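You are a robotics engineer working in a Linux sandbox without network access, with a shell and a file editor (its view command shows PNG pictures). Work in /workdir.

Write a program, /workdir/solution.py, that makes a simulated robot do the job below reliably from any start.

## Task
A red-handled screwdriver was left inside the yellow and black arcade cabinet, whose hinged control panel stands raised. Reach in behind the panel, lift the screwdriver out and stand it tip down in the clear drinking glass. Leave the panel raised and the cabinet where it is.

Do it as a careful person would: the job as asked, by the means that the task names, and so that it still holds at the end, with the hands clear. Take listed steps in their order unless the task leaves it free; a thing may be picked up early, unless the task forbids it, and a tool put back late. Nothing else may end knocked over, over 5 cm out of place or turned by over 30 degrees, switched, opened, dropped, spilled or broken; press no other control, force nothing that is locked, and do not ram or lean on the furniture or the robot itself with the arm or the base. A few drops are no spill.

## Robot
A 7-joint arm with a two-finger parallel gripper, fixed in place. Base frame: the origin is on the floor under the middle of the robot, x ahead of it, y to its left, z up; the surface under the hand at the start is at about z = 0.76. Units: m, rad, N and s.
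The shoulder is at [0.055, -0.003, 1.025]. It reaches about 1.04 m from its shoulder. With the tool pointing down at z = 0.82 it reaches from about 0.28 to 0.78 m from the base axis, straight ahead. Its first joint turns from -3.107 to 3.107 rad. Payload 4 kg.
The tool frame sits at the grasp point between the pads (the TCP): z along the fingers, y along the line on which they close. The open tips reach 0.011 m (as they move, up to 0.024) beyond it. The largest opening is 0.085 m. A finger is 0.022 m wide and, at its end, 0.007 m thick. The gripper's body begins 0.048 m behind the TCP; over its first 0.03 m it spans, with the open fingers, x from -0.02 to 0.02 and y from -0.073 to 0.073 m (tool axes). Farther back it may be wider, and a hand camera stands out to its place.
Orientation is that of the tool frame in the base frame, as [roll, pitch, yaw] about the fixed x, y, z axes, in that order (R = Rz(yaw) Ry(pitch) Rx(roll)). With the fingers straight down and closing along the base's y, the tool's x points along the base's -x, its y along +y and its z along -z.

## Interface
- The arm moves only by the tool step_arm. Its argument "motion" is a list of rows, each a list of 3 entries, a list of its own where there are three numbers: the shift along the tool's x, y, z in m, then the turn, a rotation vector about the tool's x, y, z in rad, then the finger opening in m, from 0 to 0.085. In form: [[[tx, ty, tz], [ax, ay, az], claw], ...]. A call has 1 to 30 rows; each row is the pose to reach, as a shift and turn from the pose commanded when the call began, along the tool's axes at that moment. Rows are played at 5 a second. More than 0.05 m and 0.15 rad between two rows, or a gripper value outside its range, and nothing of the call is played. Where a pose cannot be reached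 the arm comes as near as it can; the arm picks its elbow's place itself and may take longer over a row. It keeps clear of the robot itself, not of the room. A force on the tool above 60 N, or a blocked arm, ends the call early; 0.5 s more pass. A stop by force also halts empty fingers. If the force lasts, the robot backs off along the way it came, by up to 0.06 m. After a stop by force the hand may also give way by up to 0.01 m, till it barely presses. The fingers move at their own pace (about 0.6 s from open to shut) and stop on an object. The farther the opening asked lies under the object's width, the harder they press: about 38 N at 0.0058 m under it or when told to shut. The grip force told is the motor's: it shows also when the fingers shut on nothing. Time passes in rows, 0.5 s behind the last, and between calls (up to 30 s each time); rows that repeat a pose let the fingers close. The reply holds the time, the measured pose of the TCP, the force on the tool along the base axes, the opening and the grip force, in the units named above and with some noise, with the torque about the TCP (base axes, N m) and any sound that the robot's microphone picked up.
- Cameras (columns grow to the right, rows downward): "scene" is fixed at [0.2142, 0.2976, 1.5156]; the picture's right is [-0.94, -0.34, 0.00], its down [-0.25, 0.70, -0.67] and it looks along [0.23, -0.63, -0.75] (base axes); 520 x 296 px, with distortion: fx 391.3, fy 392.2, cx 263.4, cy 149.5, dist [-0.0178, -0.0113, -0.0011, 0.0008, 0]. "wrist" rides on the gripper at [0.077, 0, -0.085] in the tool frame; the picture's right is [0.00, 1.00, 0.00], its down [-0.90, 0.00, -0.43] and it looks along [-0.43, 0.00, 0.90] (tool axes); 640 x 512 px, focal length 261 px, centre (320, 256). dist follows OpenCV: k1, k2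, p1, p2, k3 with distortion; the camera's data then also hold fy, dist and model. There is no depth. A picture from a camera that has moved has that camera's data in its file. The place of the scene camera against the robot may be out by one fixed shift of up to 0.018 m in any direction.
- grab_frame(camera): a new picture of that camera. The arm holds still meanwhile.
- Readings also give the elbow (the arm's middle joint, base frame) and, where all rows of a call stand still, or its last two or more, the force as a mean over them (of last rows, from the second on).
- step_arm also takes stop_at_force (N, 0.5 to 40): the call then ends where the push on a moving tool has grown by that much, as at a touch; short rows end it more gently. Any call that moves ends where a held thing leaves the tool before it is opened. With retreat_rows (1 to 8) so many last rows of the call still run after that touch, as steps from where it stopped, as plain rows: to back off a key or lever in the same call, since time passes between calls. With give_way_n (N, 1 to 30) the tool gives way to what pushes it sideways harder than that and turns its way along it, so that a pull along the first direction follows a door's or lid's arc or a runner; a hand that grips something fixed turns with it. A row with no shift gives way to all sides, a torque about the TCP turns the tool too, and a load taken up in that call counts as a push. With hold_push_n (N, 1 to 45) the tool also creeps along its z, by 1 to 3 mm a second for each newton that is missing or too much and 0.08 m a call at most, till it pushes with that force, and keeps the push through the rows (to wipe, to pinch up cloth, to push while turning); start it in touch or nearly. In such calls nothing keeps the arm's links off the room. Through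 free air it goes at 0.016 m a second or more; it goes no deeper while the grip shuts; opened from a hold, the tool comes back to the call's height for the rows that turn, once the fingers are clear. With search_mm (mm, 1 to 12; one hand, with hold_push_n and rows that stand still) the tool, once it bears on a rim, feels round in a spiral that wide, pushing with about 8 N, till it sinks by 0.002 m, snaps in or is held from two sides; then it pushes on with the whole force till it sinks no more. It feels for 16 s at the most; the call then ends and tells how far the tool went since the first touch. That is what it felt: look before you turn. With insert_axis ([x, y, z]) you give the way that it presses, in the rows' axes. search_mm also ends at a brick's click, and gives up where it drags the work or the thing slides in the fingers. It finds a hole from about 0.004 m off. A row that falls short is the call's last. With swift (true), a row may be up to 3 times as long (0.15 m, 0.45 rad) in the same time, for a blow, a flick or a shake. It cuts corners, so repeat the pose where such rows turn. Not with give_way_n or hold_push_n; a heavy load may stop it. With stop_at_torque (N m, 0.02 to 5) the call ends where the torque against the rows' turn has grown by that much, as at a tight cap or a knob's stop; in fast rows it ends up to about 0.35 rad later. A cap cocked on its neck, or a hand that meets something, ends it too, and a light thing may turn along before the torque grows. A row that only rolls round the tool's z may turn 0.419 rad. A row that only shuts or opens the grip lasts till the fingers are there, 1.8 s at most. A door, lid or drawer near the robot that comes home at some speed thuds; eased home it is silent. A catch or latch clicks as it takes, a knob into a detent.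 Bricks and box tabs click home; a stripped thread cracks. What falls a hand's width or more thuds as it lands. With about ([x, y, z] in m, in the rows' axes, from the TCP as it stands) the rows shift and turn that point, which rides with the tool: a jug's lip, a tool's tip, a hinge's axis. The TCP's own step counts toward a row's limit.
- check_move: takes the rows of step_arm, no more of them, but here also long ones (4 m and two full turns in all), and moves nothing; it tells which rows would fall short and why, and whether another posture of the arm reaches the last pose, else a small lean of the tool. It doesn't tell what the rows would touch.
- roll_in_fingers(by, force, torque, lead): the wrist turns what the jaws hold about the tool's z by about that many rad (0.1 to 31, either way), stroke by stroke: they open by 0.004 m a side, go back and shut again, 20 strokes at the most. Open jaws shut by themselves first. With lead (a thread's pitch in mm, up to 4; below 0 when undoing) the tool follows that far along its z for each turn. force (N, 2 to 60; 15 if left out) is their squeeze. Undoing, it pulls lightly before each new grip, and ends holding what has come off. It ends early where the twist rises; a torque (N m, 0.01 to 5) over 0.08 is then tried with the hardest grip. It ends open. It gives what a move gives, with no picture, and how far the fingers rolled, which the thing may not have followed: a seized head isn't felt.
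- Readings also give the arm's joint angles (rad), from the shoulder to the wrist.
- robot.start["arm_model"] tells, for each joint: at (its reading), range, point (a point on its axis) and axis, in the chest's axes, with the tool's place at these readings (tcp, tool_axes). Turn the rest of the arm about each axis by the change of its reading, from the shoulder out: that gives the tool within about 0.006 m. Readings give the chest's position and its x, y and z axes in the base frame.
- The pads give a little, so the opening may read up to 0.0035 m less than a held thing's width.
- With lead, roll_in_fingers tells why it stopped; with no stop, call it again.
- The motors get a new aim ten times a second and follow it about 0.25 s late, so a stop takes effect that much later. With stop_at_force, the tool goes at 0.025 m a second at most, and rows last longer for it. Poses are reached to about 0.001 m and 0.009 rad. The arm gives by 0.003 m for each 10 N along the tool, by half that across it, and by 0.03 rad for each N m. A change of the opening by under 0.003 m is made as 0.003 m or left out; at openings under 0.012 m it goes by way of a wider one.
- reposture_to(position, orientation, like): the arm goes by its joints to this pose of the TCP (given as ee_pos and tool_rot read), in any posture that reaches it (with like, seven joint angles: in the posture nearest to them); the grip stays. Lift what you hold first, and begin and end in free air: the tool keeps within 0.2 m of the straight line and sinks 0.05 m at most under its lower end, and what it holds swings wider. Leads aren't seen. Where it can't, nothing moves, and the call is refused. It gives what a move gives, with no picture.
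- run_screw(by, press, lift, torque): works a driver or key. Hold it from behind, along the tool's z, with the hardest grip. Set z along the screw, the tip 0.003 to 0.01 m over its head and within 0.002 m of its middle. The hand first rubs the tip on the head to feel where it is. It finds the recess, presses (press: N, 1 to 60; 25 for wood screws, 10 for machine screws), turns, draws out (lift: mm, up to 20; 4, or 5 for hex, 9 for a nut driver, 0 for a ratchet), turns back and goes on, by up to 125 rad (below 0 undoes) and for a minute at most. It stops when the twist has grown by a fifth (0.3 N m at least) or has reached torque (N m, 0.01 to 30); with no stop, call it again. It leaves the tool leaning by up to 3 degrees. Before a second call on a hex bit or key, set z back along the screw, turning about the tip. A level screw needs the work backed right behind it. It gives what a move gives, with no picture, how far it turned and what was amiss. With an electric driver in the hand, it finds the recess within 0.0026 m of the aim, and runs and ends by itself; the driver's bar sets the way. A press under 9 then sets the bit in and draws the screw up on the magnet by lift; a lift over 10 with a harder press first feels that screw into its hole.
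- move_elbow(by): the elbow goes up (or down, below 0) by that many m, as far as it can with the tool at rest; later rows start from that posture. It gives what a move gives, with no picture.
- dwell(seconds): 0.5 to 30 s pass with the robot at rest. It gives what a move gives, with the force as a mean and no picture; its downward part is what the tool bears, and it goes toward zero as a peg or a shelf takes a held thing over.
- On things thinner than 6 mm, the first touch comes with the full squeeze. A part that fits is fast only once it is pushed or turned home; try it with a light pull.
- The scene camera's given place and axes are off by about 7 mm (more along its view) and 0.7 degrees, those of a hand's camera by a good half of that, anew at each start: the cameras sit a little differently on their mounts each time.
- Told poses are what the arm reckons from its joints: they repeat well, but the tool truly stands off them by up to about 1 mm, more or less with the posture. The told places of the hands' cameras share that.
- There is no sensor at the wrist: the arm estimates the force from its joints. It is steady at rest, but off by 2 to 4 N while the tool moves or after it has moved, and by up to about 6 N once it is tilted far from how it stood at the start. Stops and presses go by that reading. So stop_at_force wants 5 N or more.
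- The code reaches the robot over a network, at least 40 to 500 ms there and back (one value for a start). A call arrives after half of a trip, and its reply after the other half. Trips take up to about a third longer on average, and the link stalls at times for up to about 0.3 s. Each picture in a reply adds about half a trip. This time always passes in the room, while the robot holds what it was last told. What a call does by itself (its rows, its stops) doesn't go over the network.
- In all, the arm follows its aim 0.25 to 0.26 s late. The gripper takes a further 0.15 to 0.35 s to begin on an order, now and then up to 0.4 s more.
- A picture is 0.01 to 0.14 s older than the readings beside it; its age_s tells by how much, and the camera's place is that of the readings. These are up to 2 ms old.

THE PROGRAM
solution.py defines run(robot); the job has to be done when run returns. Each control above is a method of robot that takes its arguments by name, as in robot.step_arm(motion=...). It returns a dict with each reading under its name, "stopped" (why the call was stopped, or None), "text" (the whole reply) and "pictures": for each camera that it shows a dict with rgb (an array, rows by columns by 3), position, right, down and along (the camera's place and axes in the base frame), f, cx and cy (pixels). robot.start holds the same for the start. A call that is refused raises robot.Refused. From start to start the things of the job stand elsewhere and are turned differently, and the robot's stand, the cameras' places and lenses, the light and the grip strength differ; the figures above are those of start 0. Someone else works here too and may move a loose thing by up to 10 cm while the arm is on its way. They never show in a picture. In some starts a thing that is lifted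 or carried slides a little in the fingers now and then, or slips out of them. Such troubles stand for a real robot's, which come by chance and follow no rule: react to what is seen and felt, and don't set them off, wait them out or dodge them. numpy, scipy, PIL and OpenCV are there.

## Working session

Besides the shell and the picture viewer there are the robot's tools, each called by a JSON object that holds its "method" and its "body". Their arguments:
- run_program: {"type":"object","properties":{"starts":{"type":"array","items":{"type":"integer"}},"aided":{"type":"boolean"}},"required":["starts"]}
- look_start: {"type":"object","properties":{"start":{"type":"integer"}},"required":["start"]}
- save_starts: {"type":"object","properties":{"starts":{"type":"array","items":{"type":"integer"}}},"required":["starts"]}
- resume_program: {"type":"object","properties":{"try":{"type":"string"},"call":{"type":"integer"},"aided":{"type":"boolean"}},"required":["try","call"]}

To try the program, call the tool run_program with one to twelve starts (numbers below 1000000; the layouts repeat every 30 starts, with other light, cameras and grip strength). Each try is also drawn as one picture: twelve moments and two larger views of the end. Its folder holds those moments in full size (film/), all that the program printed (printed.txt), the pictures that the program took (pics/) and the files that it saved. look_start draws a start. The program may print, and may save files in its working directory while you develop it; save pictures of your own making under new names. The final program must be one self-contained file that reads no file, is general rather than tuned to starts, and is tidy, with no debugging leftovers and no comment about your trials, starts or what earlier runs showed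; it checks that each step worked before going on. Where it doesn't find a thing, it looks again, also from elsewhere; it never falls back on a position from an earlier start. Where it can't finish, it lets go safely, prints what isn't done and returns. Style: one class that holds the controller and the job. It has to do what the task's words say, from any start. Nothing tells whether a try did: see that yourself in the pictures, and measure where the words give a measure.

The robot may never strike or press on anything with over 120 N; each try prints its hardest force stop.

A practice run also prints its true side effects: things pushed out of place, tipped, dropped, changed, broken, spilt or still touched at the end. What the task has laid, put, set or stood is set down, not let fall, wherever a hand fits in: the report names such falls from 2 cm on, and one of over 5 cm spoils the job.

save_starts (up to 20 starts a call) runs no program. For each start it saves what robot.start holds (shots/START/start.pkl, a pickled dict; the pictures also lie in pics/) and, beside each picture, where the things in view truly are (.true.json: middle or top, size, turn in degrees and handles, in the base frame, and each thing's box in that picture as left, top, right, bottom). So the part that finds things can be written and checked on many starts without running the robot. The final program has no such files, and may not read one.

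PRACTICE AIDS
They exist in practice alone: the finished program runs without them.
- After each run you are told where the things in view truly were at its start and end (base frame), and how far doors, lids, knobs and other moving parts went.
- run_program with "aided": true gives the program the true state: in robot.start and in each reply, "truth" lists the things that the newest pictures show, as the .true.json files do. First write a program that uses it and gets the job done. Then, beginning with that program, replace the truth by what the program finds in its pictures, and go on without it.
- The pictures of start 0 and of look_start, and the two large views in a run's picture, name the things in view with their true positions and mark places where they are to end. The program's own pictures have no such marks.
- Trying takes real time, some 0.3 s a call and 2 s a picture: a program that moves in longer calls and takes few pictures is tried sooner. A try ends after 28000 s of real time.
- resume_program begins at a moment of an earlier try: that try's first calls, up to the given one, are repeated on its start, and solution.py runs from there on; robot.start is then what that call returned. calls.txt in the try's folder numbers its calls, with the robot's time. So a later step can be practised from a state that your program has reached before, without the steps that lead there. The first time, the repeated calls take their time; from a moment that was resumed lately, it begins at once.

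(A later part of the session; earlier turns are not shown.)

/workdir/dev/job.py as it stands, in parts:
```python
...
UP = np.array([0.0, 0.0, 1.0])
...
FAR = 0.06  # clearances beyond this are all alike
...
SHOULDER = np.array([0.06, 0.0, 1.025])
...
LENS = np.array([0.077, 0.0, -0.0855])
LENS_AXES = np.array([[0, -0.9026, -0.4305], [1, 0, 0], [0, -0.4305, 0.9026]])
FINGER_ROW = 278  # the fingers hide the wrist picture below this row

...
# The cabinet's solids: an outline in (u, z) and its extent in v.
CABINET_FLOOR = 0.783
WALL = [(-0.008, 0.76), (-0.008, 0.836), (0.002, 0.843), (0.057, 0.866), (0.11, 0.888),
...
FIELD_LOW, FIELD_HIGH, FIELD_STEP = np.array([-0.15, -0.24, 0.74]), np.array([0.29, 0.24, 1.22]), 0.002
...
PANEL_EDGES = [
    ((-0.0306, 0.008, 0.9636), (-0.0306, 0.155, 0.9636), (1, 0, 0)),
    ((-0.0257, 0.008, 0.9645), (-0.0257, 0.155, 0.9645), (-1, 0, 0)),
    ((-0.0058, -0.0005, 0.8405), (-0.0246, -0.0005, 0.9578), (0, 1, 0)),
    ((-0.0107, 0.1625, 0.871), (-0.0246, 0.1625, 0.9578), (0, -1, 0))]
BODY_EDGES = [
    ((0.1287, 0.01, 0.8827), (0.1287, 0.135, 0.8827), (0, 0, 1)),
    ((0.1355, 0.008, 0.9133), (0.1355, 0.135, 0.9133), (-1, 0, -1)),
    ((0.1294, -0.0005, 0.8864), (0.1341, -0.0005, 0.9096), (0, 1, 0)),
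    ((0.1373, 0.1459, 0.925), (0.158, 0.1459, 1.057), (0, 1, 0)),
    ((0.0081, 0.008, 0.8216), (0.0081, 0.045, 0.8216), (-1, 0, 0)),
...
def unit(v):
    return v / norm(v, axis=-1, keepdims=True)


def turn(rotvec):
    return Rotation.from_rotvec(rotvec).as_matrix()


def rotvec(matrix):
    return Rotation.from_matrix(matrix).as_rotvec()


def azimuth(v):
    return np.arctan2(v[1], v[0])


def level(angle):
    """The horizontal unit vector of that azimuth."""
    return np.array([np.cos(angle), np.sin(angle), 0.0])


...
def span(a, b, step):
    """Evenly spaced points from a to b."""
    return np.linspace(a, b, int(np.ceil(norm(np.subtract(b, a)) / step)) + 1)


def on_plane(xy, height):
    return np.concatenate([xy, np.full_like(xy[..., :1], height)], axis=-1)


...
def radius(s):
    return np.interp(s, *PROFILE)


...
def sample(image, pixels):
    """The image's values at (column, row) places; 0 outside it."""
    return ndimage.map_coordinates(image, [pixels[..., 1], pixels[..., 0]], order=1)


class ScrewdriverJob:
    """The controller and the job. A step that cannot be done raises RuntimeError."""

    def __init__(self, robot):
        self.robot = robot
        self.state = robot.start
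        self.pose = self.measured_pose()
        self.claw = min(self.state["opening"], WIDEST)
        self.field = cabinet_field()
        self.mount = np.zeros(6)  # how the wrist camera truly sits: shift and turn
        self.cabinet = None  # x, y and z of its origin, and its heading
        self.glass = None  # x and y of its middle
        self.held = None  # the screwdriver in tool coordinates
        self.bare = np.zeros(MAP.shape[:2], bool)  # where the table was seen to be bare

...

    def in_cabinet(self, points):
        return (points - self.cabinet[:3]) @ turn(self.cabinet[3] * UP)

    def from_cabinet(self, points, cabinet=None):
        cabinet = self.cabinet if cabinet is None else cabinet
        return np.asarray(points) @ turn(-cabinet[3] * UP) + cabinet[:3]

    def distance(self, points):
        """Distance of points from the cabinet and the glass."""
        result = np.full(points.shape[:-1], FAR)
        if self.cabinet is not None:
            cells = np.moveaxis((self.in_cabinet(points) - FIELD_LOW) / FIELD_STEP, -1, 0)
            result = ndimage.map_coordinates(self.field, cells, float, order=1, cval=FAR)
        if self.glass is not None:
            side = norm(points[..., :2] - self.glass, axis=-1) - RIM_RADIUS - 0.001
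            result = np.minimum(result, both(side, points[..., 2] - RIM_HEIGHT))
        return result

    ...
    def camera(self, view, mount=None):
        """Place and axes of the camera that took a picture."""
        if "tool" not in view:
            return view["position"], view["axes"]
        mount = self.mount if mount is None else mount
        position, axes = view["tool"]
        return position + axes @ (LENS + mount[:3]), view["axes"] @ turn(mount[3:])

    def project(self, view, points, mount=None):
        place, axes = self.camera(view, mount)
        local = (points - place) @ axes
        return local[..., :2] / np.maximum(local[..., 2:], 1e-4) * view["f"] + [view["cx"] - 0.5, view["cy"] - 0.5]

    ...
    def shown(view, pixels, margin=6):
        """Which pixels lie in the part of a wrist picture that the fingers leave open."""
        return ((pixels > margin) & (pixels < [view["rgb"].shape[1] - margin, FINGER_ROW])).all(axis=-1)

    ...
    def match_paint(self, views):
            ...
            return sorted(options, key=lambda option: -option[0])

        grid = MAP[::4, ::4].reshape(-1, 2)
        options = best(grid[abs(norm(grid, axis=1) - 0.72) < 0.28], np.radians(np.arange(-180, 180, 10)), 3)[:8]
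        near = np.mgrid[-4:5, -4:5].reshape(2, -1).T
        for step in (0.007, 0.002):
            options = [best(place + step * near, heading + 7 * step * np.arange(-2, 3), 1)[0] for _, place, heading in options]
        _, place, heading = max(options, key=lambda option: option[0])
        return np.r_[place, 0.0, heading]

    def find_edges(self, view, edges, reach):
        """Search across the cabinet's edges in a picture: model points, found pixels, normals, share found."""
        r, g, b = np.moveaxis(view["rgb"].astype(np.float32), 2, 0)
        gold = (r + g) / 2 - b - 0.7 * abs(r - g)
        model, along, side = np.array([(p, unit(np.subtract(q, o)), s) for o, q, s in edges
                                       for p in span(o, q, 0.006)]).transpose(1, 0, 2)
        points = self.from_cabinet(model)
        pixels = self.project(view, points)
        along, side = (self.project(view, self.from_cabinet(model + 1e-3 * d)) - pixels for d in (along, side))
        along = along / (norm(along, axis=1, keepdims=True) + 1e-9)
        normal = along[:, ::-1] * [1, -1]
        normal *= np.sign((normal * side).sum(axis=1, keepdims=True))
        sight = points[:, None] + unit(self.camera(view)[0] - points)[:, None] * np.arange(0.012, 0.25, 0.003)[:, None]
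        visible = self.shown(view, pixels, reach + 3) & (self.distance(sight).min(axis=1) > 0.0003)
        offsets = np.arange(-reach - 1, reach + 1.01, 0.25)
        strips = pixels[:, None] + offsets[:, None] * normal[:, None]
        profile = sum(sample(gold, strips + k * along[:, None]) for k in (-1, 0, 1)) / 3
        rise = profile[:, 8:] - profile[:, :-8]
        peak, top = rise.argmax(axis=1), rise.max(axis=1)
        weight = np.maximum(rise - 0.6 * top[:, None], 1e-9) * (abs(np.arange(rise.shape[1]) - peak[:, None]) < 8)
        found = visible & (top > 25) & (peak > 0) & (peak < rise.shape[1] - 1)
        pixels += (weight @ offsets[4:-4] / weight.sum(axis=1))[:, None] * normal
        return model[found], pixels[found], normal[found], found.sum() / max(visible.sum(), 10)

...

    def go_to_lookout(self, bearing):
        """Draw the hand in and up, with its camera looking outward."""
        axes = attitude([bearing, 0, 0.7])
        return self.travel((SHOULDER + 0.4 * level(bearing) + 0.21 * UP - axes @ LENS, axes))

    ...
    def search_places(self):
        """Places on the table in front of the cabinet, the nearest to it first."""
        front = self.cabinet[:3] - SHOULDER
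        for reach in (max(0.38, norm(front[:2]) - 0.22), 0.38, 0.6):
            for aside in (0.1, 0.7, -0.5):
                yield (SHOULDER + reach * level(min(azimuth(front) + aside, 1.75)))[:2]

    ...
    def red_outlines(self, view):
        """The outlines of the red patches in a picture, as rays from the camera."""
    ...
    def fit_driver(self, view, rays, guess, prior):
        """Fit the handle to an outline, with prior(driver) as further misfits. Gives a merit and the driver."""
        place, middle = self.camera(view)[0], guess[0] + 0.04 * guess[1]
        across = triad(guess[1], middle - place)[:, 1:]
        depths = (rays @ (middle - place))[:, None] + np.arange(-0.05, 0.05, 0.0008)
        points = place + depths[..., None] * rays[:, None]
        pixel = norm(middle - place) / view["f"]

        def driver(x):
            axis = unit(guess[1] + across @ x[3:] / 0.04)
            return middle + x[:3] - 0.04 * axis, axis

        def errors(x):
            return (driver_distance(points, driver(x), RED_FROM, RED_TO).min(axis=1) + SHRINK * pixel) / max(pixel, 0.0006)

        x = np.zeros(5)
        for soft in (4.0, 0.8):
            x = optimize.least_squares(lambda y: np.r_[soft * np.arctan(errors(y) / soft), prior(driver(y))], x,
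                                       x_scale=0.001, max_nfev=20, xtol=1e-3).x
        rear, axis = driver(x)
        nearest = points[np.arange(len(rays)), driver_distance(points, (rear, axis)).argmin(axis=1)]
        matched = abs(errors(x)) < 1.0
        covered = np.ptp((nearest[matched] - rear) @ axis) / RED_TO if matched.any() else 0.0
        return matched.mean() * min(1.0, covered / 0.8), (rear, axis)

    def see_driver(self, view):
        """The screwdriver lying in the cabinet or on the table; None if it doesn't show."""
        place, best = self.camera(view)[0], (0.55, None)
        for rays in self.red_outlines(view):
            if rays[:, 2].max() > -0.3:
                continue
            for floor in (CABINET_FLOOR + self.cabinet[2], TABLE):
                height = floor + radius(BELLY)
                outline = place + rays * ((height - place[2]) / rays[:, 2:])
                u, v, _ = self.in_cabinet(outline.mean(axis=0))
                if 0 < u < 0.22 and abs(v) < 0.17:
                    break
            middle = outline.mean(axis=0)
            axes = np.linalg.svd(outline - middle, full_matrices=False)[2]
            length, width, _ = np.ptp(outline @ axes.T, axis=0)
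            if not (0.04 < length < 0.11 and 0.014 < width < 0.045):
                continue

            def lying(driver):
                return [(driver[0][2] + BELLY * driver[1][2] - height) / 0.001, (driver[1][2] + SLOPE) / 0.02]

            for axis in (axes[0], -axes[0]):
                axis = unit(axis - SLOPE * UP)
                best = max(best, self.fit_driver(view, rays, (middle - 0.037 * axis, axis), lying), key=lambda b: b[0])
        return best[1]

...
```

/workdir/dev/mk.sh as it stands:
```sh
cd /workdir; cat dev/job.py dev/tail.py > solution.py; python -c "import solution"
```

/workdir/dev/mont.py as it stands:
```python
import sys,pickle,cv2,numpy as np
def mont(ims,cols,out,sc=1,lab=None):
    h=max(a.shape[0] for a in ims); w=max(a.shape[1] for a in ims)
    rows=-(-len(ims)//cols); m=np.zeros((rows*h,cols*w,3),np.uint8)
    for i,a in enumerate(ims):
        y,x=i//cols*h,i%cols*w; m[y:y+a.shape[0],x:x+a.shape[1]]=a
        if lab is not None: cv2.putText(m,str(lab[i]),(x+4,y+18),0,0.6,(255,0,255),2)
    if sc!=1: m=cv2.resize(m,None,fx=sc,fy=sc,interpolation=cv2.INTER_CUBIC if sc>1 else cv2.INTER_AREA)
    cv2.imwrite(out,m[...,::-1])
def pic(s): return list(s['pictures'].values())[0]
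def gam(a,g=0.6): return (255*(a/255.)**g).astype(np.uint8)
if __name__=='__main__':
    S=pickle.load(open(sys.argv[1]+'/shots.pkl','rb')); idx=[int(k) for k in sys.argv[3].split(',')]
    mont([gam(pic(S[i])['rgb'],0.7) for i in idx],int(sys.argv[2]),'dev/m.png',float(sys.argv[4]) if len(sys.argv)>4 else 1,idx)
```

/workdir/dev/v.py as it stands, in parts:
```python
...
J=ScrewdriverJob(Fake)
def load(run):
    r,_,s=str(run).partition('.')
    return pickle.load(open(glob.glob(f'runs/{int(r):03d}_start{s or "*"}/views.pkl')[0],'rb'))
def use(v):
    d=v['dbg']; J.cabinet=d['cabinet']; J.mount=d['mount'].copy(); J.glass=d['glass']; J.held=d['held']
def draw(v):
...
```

```bash
cd /workdir && cp dev/job.py dev/job_v1.py && python - <<'EOF'
import re
s=open('dev/job.py').read()
def rep(a,b,n=1):
    global s
    assert s.count(a)>=1,a
    if n==1: assert s.count(a)==1,(s.count(a),a)
    s=s.replace(a,b)
def between(a,b,new):
    global s
    i=s.index(a); j=s.index(b,i); s=s[:i]+new+s[j:]

# cabinet pose: x, y, heading
rep('self.cabinet = None  # x, y and z of its origin, and its heading','self.cabinet = None  # x and y of its origin, and its heading')
between('    def in_cabinet(self, points):','    def distance(self, points):','''    def in_cabinet(self, points):
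        return (points - on_plane(self.cabinet[:2], 0)) @ turn(self.cabinet[2] * UP)

    def from_cabinet(self, points, cabinet=None):
        cabinet = self.cabinet if cabinet is None else cabinet
        return np.asarray(points) @ turn(-cabinet[2] * UP) + on_plane(cabinet[:2], 0)

''')
rep('return np.r_[place, 0.0, heading]','return np.r_[place, heading]')
between('    def find_edges(self, view, edges, reach):','    def go_to_lookout','''    def in_sight(self, view, points):
        """Which points no part of the cabinet hides from the camera."""
        toward = unit(self.camera(view)[0] - points)
        lines = points[..., None, :] + toward[..., None, :] * np.arange(0.012, 0.3, 0.003)[:, None]
        return self.cabinet_distance(lines).min(axis=-1) > 0.0003

    def expected_edges(self, view, edges):
        """Points on the edges that a picture should show, their pixels, and normals toward the yellow."""
        model, along, side = np.array([(p, unit(np.subtract(b, a)), toward) for a, b, toward in edges
                                       for p in span(a, b, 0.006)]).transpose(1, 0, 2)
        pixels = self.project(view, self.from_cabinet(model))
        along, side = (self.project(view, self.from_cabinet(model + 1e-3 * d)) - pixels for d in (along, side))
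        normal = unit(along[:, ::-1] * [1, -1] + 1e-9)
        normal *= np.sign((normal * side).sum(axis=1, keepdims=True))
        visible = self.shown(view, pixels) & self.in_sight(view, self.from_cabinet(model))
        return model[visible], pixels[visible], normal[visible]

    def match_edges(self, view):
        """The pose, within some 5 cm of the present one, at which the cabinet's edges best match a picture."""
        model, _, normal = self.expected_edges(view, PANEL_EDGES + BODY_EDGES)
        down, right = np.gradient(cv2.GaussianBlur(yellowness(view["rgb"]), (0, 0), 2)[:FINGER_ROW])
        places = self.cabinet[:2] + 0.003 * np.mgrid[-18:19, -18:19].reshape(2, -1).T
        options = []
        for heading in self.cabinet[2] + 0.015 * np.arange(-7, 8):
            pixels = self.project(view, on_plane(places, 0)[:, None] + model @ turn(-heading * UP))
            scores = np.tanh((sample(right, pixels) * normal[:, 0] + sample(down, pixels) * normal[:, 1]) / 8).sum(axis=1)
            options.append((scores.max(), *places[scores.argmax()], heading))
        return np.array(max(options)[1:])

    def find_edges(self, view, edges, reach):
        """Search that many pixels across the edges: model points, found pixels, normals, share found."""
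        model, pixels, normal = self.expected_edges(view, edges)
        offsets = np.arange(-reach - 1, reach + 1.01, 0.25)
        strips = pixels[:, None] + offsets[:, None] * normal[:, None]
        gold, along = yellowness(view["rgb"]), normal[:, None, ::-1] * [1, -1]
        profile = sum(sample(gold, strips + k * along) for k in (-1, 0, 1)) / 3
        rise = profile[:, 8:] - profile[:, :-8]
        peak, top = rise.argmax(axis=1), rise.max(axis=1)
        weight = np.maximum(rise - 0.6 * top[:, None], 1e-9) * (abs(np.arange(rise.shape[1]) - peak[:, None]) < 8)
        found = (top > 25) & (peak > 0) & (peak < rise.shape[1] - 1)
        pixels += (weight @ offsets[4:-4] / weight.sum(axis=1))[:, None] * normal
        return model[found], pixels[found], normal[found], found.sum() / max(len(model), 20)

    def fit_cabinet(self, views):
        """Fit the cabinet's pose and the wrist camera's mount to the edges. Tell whether they match."""
        spread = np.r_[MOUNT_SPREAD, np.tile(POSE_SPREAD, len(views))]
        x = np.r_[self.cabinet, self.mount, np.zeros(6 * len(views))]
        for reach in (10, 5, 3):
            edges = [self.find_edges(view, PANEL_EDGES + BODY_EDGES, reach) for view in views]

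            def errors(y):
                return np.concatenate([
                    ((self.project(view, self.from_cabinet(model, y[:3]), mount) - pixels) * normal).sum(axis=1)
                    for view, mount, (model, pixels, normal, _) in zip(views, y[3:9] + y[9:].reshape(-1, 6), edges)])

            x = optimize.least_squares(lambda y: np.r_[softened(errors(y), reach / 3), y[3:] / spread], x,
                                       x_scale=0.001, max_nfev=20).x
            self.cabinet, self.mount = x[:3], x[3:9]
        return all(self.find_edges(view, part, 3)[3] > 0.6 for view in views for part in (PANEL_EDGES, BODY_EDGES))

''')
rep('''    def distance(self, points):
        """Distance of points from the cabinet and the glass."""
        result = np.full(points.shape[:-1], FAR)
        if self.cabinet is not None:
            cells = np.moveaxis((self.in_cabinet(points) - FIELD_LOW) / FIELD_STEP, -1, 0)
            result = ndimage.map_coordinates(self.field, cells, float, order=1, cval=FAR)
''','''    def cabinet_distance(self, points):
        if self.cabinet is None:
            return np.full(points.shape[:-1], FAR)
        cells = np.moveaxis((self.in_cabinet(points) - FIELD_LOW) / FIELD_STEP, -1, 0)
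        return ndimage.map_coordinates(self.field, cells, float, order=1, cval=FAR)

    def distance(self, points):
        """Distance of points from the cabinet and the glass."""
        result = self.cabinet_distance(points)
''')
rep('''FINGER_ROW = 278''','''MOUNT_SPREAD = np.repeat([0.0025, 0.004], 3)  # how far the camera may sit off that: shift and turn
POSE_SPREAD = np.repeat([0.0004, 0.001], 3)  # how far the tool may stand off its told pose
FINGER_ROW = 278''')
rep('''class ScrewdriverJob:''','''def yellowness(rgb):
    r, g, b = np.moveaxis(rgb.astype(np.float32), 2, 0)
    return (r + g) / 2 - b - 0.7 * abs(r - g)


def softened(errors, size):
    """Errors bounded to about that size, so that outliers don't pull a fit."""
    return size * np.arctan(errors / size)


class ScrewdriverJob:''')
rep('CABINET_FLOOR + self.cabinet[2]','CABINET_FLOOR')
rep('soft * np.arctan(errors(y) / soft)','softened(errors(y), soft)')
rep('front = self.cabinet[:3] - SHOULDER','front = self.cabinet[:2] - SHOULDER[:2]')
open('dev/job.py','w').write(s)
s=open('dev/v.py').read()
s=s.replace("J.cabinet=d['cabinet'];","J.cabinet=d['cabinet'] if d['cabinet'] is None or len(d['cabinet'])==3 else d['cabinet'][[0,1,3]];")
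open('dev/v.py','w').write(s)
EOF
grep -n "PIV" dev/coarse.py | head -3
cat > dev/t7.py <<'EOF'
import sys; sys.path.insert(0,'dev')
from v import *
T={'9':(0.616,-0.301,30),'10.4':(0.616,-0.301,30),'10.12':(0.616,-0.601,30),'10.25':(0.251,0.666,120),'10.27':(0.79,0.365,75)}
rng=np.random.default_rng(0)
for run,(x,y,a) in T.items():
    V=load(run); a=np.radians(a); true=np.r_[np.array([x,y])+0.001*level(a+np.pi/2)[:2],a]
    for n in (1,3):
        res=[]
        for k in range(3):
            J.glass=None; J.mount=np.zeros(6); J.cabinet=true+rng.uniform(-1,1,3)*[.04,.04,.08]
            t=time.time(); J.cabinet=J.match_edges(V[n]); t=time.time()-t; e=J.cabinet-true
            ok=J.fit_cabinet([V[n]]); res.append((np.round(1000*(J.cabinet-true),1).tolist(),ok,[round(float(J.find_edges(V[n],p,3)[3]),2) for p in (PANEL_EDGES,BODY_EDGES)]))
        print(run,n,*res,'%.1fs'%t)
    if run=='10.27': continue
    for idx in ([3,4,5,6],[1,3,4,5,6]):
        J.cabinet=true.copy(); J.mount=np.zeros(6); t=time.time(); ok=J.fit_cabinet([V[i] for i in idx])
        print('   ',idx,ok,1000*(J.cabinet-true),1000*J.mount,[[round(float(J.find_edges(V[i],p,3)[3]),2) for p in (PANEL_EDGES,BODY_EDGES)] for i in idx],'%.1fs'%(time.time()-t))
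        if run!='10.25':
            for i in (9,10):
                d=J.see_driver(V[i]); print('       drv',i,d[0]+0.067*d[1]-V[i]['dbg']['truth']['red nut driver']['centre'],azimuth(d[1]))
EOF
python dev/t7.py
```

```text
4:PIV={}
6:    for k in ks: PIV[k]=piv
47:        p=pickle.load(open(f'shots/{k}/start.pkl','rb'))['pictures']['scene']; t=time.time(); o=search(p); T=PIV[k]
9 1 ([-0.1, -0.5, -4.6], True, [0.61, 1.0]) ([-0.1, -0.5, -4.6], True, [0.61, 1.0]) ([-0.1, -0.5, -4.6], True, [0.61, 1.0]) 0.3s
9 3 ([-0.6, -0.3, -3.9], True, [0.86, 1.0]) ([-0.6, -0.3, -3.9], True, [0.86, 1.0]) ([-0.6, -0.3, -3.9], True, [0.86, 1.0]) 0.3s
    [3, 4, 5, 6] True [-0.4383  0.2875 -1.7037] [ 0.1837 -0.5024 -1.3331  1.0921 -0.3623 -1.7554] [[0.86, 1.0], [0.65, 0.93], [0.63, 0.9], [0.87, 0.98]] 0.2s
       drv 9 [-0.0002  0.0007  0.0002] -0.011735407598049646
       drv 10 [-0.0022  0.0006 -0.    ] -0.010058711062259215
    [1, 3, 4, 5, 6] True [-0.5949  0.3187 -3.6702] [ 0.0264 -0.3868 -1.3324  1.7377 -1.4255 -0.0607] [[0.61, 1.0], [0.86, 1.0], [0.65, 0.93], [0.63, 0.9], [0.87, 0.98]] 0.3s
       drv 9 [-0.0002  0.0006  0.0002] -0.01373154395714221
       drv 10 [-0.0022  0.0007  0.    ] -0.012158616040255449
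10.4 1 ([-3.4, 2.7, -6.5], True, [0.64, 1.0]) ([-3.4, 2.7, -6.5], True, [0.64, 1.0]) ([-3.4, 2.7, -6.5], True, [0.64, 1.0]) 0.3s
10.4 3 ([-3.2, 2.6, 0.8], True, [0.74, 0.95]) ([-3.2, 2.6, 0.8], True, [0.74, 0.95]) ([-3.2, 2.6, 0.8], True, [0.74, 0.95]) 0.3s
    [3, 4, 5, 6] False [ 0.0891 -0.0438  2.2804] [  2.5426   2.239    2.8716   3.1218 -12.2388  -3.1327] [[0.76, 0.95], [0.8, 0.89], [0.58, 0.89], [0.71, 0.9]] 0.3s
       drv 9 [0.0002 0.0005 0.0005] -0.00952172157223305
       drv 10 [-0.0006  0.0001  0.0002] -0.011577890274846347
    [1, 3, 4, 5, 6] False [-0.3136  0.0228 -2.2436] [  2.1664   2.5621   2.8859   4.5999 -14.8088   0.6289] [[0.64, 1.0], [0.78, 0.95], [0.8, 0.89], [0.58, 0.89], [0.7, 0.88]] 0.4s
       drv 9 [0.0003 0.0004 0.0005] -0.013923672770424216
       drv 10 [-0.0004  0.0003  0.0001] -0.014835865362000567
10.12 1 ([-5.6, 1.1, -5.6], True, [0.88, 1.0]) ([-5.6, 1.1, -5.6], True, [0.88, 1.0]) ([-5.6, 1.1, -5.6], True, [0.88, 1.0]) 0.3s
10.12 3 ([-3.1, -0.4, -5.5], True, [0.89, 1.0]) ([-3.1, -0.4, -5.5], True, [0.89, 1.0]) ([-3.1, -0.4, -5.5], True, [0.89, 1.0]) 0.2s
    [3, 4, 5, 6] True [-0.1483 -0.0092 -3.5609] [ 0.6627 -0.756   5.1184 -2.1167 -3.0298 -2.0503] [[0.88, 1.0], [1.0, 0.97], [0.74, 0.9], [0.85, 1.0]] 0.2s
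       drv 9 [0.0006 0.0006 0.0004] -0.01554072852296026
       drv 10 [-0.0003  0.0004  0.0002] -0.012351276431628706
    [1, 3, 4, 5, 6] True [ 0.0417 -0.0718 -1.1651] [ 0.8758 -0.8873  5.1784 -2.4486 -1.8579 -4.1039] [[0.9, 1.0], [0.88, 1.0], [1.0, 0.99], [0.74, 0.9], [0.85, 1.0]] 0.3s
       drv 9 [0.0008 0.0007 0.0004] -0.013684661490589644
       drv 10 [-0.0004  0.0002 -0.0005] -0.009898663701397878
10.25 1 ([-3.6, 3.7, -2.6], True, [0.77, 0.99]) ([-3.6, 3.7, -2.6], True, [0.77, 0.99]) ([-3.6, 3.7, -2.6], True, [0.77, 0.99]) 0.3s
10.25 3 ([-2.8, 2.8, -1.8], True, [0.98, 1.0]) ([-2.8, 2.8, -1.8], True, [0.98, 1.0]) ([-2.8, 2.8, -1.8], True, [0.98, 1.0]) 0.3s
    [3, 4, 5, 6] True [-1.0875  0.1166 -1.1097] [-3.1868  1.9852  0.4716  5.5448  2.865   0.93  ] [[0.98, 1.0], [0.82, 1.0], [0.82, 0.96], [0.93, 0.98]] 0.3s
    [1, 3, 4, 5, 6] True [-1.0726  0.0833 -1.649 ] [-3.4961  2.2281  0.4583  7.4183  1.3366  1.0888] [[0.78, 0.95], [0.98, 1.0], [0.82, 1.0], [0.82, 0.96], [0.93, 0.98]] 0.4s
10.27 1 ([-3.2, 0.9, -1.6], True, [0.65, 0.93]) ([-3.2, 0.9, -1.6], True, [0.65, 0.93]) ([-3.2, 0.9, -1.6], True, [0.65, 0.93]) 0.2s
10.27 3 ([-4.5, -2.6, 1.7], False, [0.32, 0.91]) ([-4.5, -2.6, 1.7], False, [0.32, 0.91]) ([-4.5, -2.6, 1.7], False, [0.32, 0.91]) 0.2s
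```

```bash
cd /workdir && cat > dev/t8.py <<'EOF'
import sys; sys.path.insert(0,'dev')
from v import *
ims=[]
for run,i in [('9',10),('9',11),('10.4',10),('10.12',12),('9',12),('10.4',11)]:
    V=load(run); v=V[i]; use(v); 
    print(run,i,v['position'],v['tool'][0]+v['tool'][1]@LENS, v.get('age_s'), v['dbg']['truth']['red nut driver']['centre'])
    if J.held is None: d=J.see_driver(v)
    else: d=(v['tool'][0]+v['tool'][1]@J.held[0],v['tool'][1]@J.held[1])
    c=J.project(v,d[0]+0.045*d[1]).round().astype(int); x0,y0=c[0]-60,c[1]-70
    a=cv2.resize(gam(v['rgb'],0.6)[y0:y0+140,x0:x0+120],None,fx=4,fy=4,interpolation=cv2.INTER_CUBIC)
    dot=lambda q,col:cv2.circle(a,tuple(np.round((q-[x0,y0]+0.5)*4-0.5).astype(int).tolist()),1,col,-1)
    for r in J.red_outlines(v):
        for q in J.project(v,J.camera(v)[0]+r): dot(q,(0,255,0))
    side=unit(np.cross(d[1],d[0]-J.camera(v)[0]))
    for s in np.arange(0,.134,.002):
        for k in (1,-1): dot(J.project(v,d[0]+s*d[1]+k*side*radius(s)),(0,200,255))
    ims.append(a)
mont(ims,6,'dev/m.png',0.55)
EOF
python dev/t8.py
```

```text
9 10 [ 0.7131 -0.28    0.9785] [ 0.7144 -0.2808  0.9784] 0.087 [0.661, -0.236, 0.793]
9 11 [ 0.6992 -0.2574  0.9935] [ 0.7004 -0.258   0.9939] 0.103 [0.661, -0.236, 0.793]
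10.4 10 [ 0.7003 -0.2569  0.994 ] [ 0.6991 -0.2569  0.9945] 0.027 [0.661, -0.236, 0.793]
10.12 12 [ 0.697  -0.5557  0.9955] [ 0.6975 -0.5564  0.9963] 0.048 [0.706, -0.541, 0.796]
9 12 [0.5095 0.2893 1.0928] [0.5108 0.2889 1.0934] 0.085 [0.546, 0.254, 0.974]
10.4 11 [0.514  0.287  1.0932] [0.5128 0.2868 1.0938] 0.028 [0.548, 0.252, 0.972]
```

View /workdir/dev/m.png

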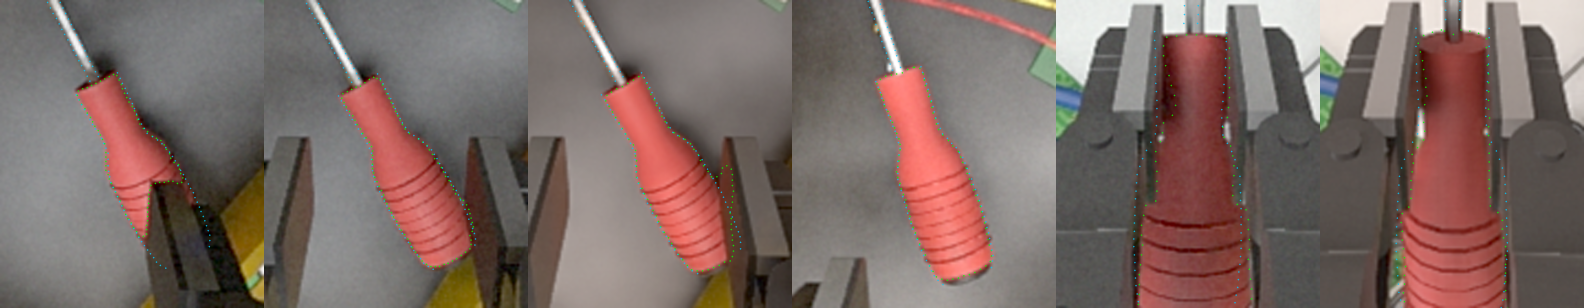

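```bash
cd /workdir && cat > dev/t9.py <<'EOF'
import sys; sys.path.insert(0,'dev')
from v import *
A=[]
for k in range(30):
    s=pickle.load(open(f'shots/{k}/start.pkl','rb')); p=s['pictures']['wrist']; R=Rotation.from_euler('xyz',s['tool_rot']).as_matrix()
    ax=np.column_stack([p['right'],p['down'],p['along']])
    A.append(np.r_[1000*((p['position']-np.array(s['ee_pos']))@R-LENS),1000*rotvec(LENS_AXES.T@R.T@ax),p['f'],p['cx'],p['cy']])
A=np.array(A); print(A.mean(0),A.std(0),A[[0,4,12,25]],sep='\n'); print([k for k in p if k!='rgb'], s['tool_rot'])
rng=np.random.default_rng(1)
T={'9':(0.616,-0.301,30),'10.4':(0.616,-0.301,30),'10.12':(0.616,-0.601,30),'10.25':(0.251,0.666,120),'10.27':(0.79,0.365,75)}
for run,(x,y,a) in T.items():
    V=load(run); a=np.radians(a); true=np.r_[x,y,a]; out=[]
    for k in range(12):
        v=V[(1,3)[k%2]]; J.glass=None; J.mount=np.zeros(6); J.cabinet=true+rng.uniform(-1,1,3)*[.2,.2,.8]
        J.cabinet=J.match_edges(v); J.fit_cabinet([v]); m,p,n,sh=J.find_edges(v,PANEL_EDGES+BODY_EDGES,3)
        e=abs(((J.project(v,J.from_cabinet(m))-p)*n).sum(1)); out.append((norm(J.cabinet[:2]-true[:2])<0.01,round(float(sh),2),int((e<1).sum()),int(len(m)/max(sh,1e-3))))
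    print(run,[(int(o[0]),)+o[1:] for o in out])
EOF
python dev/t9.py
```

```text
[  0.073    0.0981   0.3225   0.2699  -0.38     0.033  261.4    320.     256.    ]
[0.9616 0.8837 0.5218 0.8138 0.9301 0.7871 0.     0.     0.    ]
[[  0.9998   0.4823   0.3003   1.3411   0.232    0.1762 261.4    320.     256.    ]
 [ -1.4     -0.1038   0.5      0.357   -0.0173   0.8069 261.4    320.     256.    ]
 [ -0.0692   1.1264  -0.1547   1.1061   0.8857   0.5213 261.4    320.     256.    ]
 [ -1.6142   0.8041   0.0757  -0.463   -1.5804  -0.0114 261.4    320.     256.    ]]
['position', 'right', 'down', 'along', 'f', 'cx', 'cy', 'age_s'] [-3.14, 0.0, -3.141]
9 [(0, 0.17, 13, 99), (0, 0.0, 0, 0), (0, 0.19, 19, 164), (0, 0.0, 0, 0), (0, 0.26, 12, 106), (0, 0.12, 11, 159), (0, 0.27, 14, 143), (0, 0.0, 0, 0), (0, 0.18, 19, 149), (0, 0.0, 0, 0), (0, 0.16, 25, 194), (0, 0.07, 5, 155)]
10.4 [(0, 0.27, 29, 135), (0, 0.0, 0, 0), (0, 0.27, 29, 183), (0, 0.0, 0, 0), (0, 0.29, 9, 55), (0, 0.08, 6, 146), (0, 0.0, 0, 0), (0, 0.14, 15, 114), (0, 0.15, 21, 194), (0, 0.11, 4, 109), (0, 0.27, 12, 90), (0, 0.0, 0, 0)]
10.12 [(0, 0.16, 13, 120), (0, 0.0, 0, 0), (0, 0.18, 16, 160), (0, 0.0, 0, 0), (0, 0.12, 2, 25), (0, 0.2, 10, 123), (1, 0.95, 133, 154), (0, 0.0, 0, 0), (0, 0.23, 36, 191), (0, 0.19, 19, 110), (0, 0.21, 14, 125), (0, 0.27, 14, 112)]
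10.25 [(0, 0.24, 27, 160), (0, 0.26, 9, 50), (0, 0.25, 30, 165), (0, 0.0, 0, 0), (0, 0.2, 24, 150), (1, 0.99, 145, 146), (0, 0.35, 47, 144), (0, 0.0, 0, 0), (0, 0.12, 14, 183), (0, 0.0, 0, 0), (0, 0.16, 14, 143), (0, 0.2, 11, 103)]
10.27 [(0, 0.42, 19, 50), (0, 0.0, 0, 0), (0, 0.0, 0, 0), (0, 0.0, 0, 0), (0, 0.35, 31, 158), (0, 0.0, 0, 0), (0, 0.22, 29, 156), (0, 0.0, 0, 0), (0, 0.1, 7, 153), (0, 0.4, 41, 105), (0, 0.16, 11, 149), (0, 0.08, 4, 109)]
```

```bash
cd /workdir && grep -B2 -A2 'STOP' runs/010_start12/log.txt | cut -c1-330 | grep -v way_out; cat runs/010_start12/printed.txt | head -20; ls runs/010_start12
```

```text
    #32 t92.8 25 10 [0.6582, -0.5351, 0.8912] F [1.0, -0.7, 0.8] w 0.0 q [-0.69, 1.19, 0.38, 0.38, -0.44, 1.28, 0.29] e [0.36, -0.25, 1.18]
!! STOP stopped in row 12: the held thing left the tool; the commanded pose is now the measured one | t: 92.8 ee_pos: [0.6582, -0.5351, 0.8912] tool_rot: [3.14, -0.326, -0.55] ft_force: [1.0, -0.7, 0.8] moment: [0.1, 0.32, -0.21] opening: 0.0 grasp_force: 28.5 joint angles: [-0.693, 1.19, 0.38, 0.38, -0.443, 1.281, 0.293] elbow:
pick_up (([0.5952 -0.5345 0.7967],[0.9987 -0.0129 -0.0487])) -> None held ([-0.0649 0.0000 -0.0033],[0.9412 -0.0000 0.3378]) 48.2s
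    #33 t95.5 9  [0.5637, -0.4568, 0.9914] F [3.4, -1.3, 0.0] w 0.0 q [-0.68, 1.06, 0.42, 0.29, -0.38, 1.8, 0.06] e [0.34, -0.24, 1.23]
--
    #45 t131.8 25 10 [0.6575, -0.5372, 0.8713] F [0.0, -3.1, -0.3] w 0.0 q [-0.7, 1.25, 0.42, 0.29, -0.46, 1.33, 0.22] e [0.36, -0.26, 1.15]
!! STOP stopped in row 11: the held thing left the tool; the commanded pose is now the measured one | t: 131.8 ee_pos: [0.6575, -0.5372, 0.8713] tool_rot: [-3.135, -0.296, -0.606] ft_force: [0.0, -3.1, -0.3] moment: [0.5, 0.07, 0.13] opening: 0.0 grasp_force: 31.8 joint angles: [-0.7, 1.251, 0.415, 0.293, -0.464, 1.33, 0.22] elb
pick_up (([0.6432 -0.5262 0.7964],[0.9759 -0.2116 -0.0525])) -> None held ([-0.0174 0.0000 0.0099],[0.9447 -0.0000 0.3279]) 38.4s
    #46 t137.1 22  [0.5631, -0.4573, 0.9918] F [1.9, -1.5, -0.9] w 0.0 q [-0.69, 1.07, 0.4, 0.27, -0.37, 1.8, 0.06] e [0.34, -0.24, 1.23]
The screwdriver stands tip down in the glass.
bare.npy
calls.txt
film
film.png
log.txt
pics
printed.txt
solution.py
views.pkl
```

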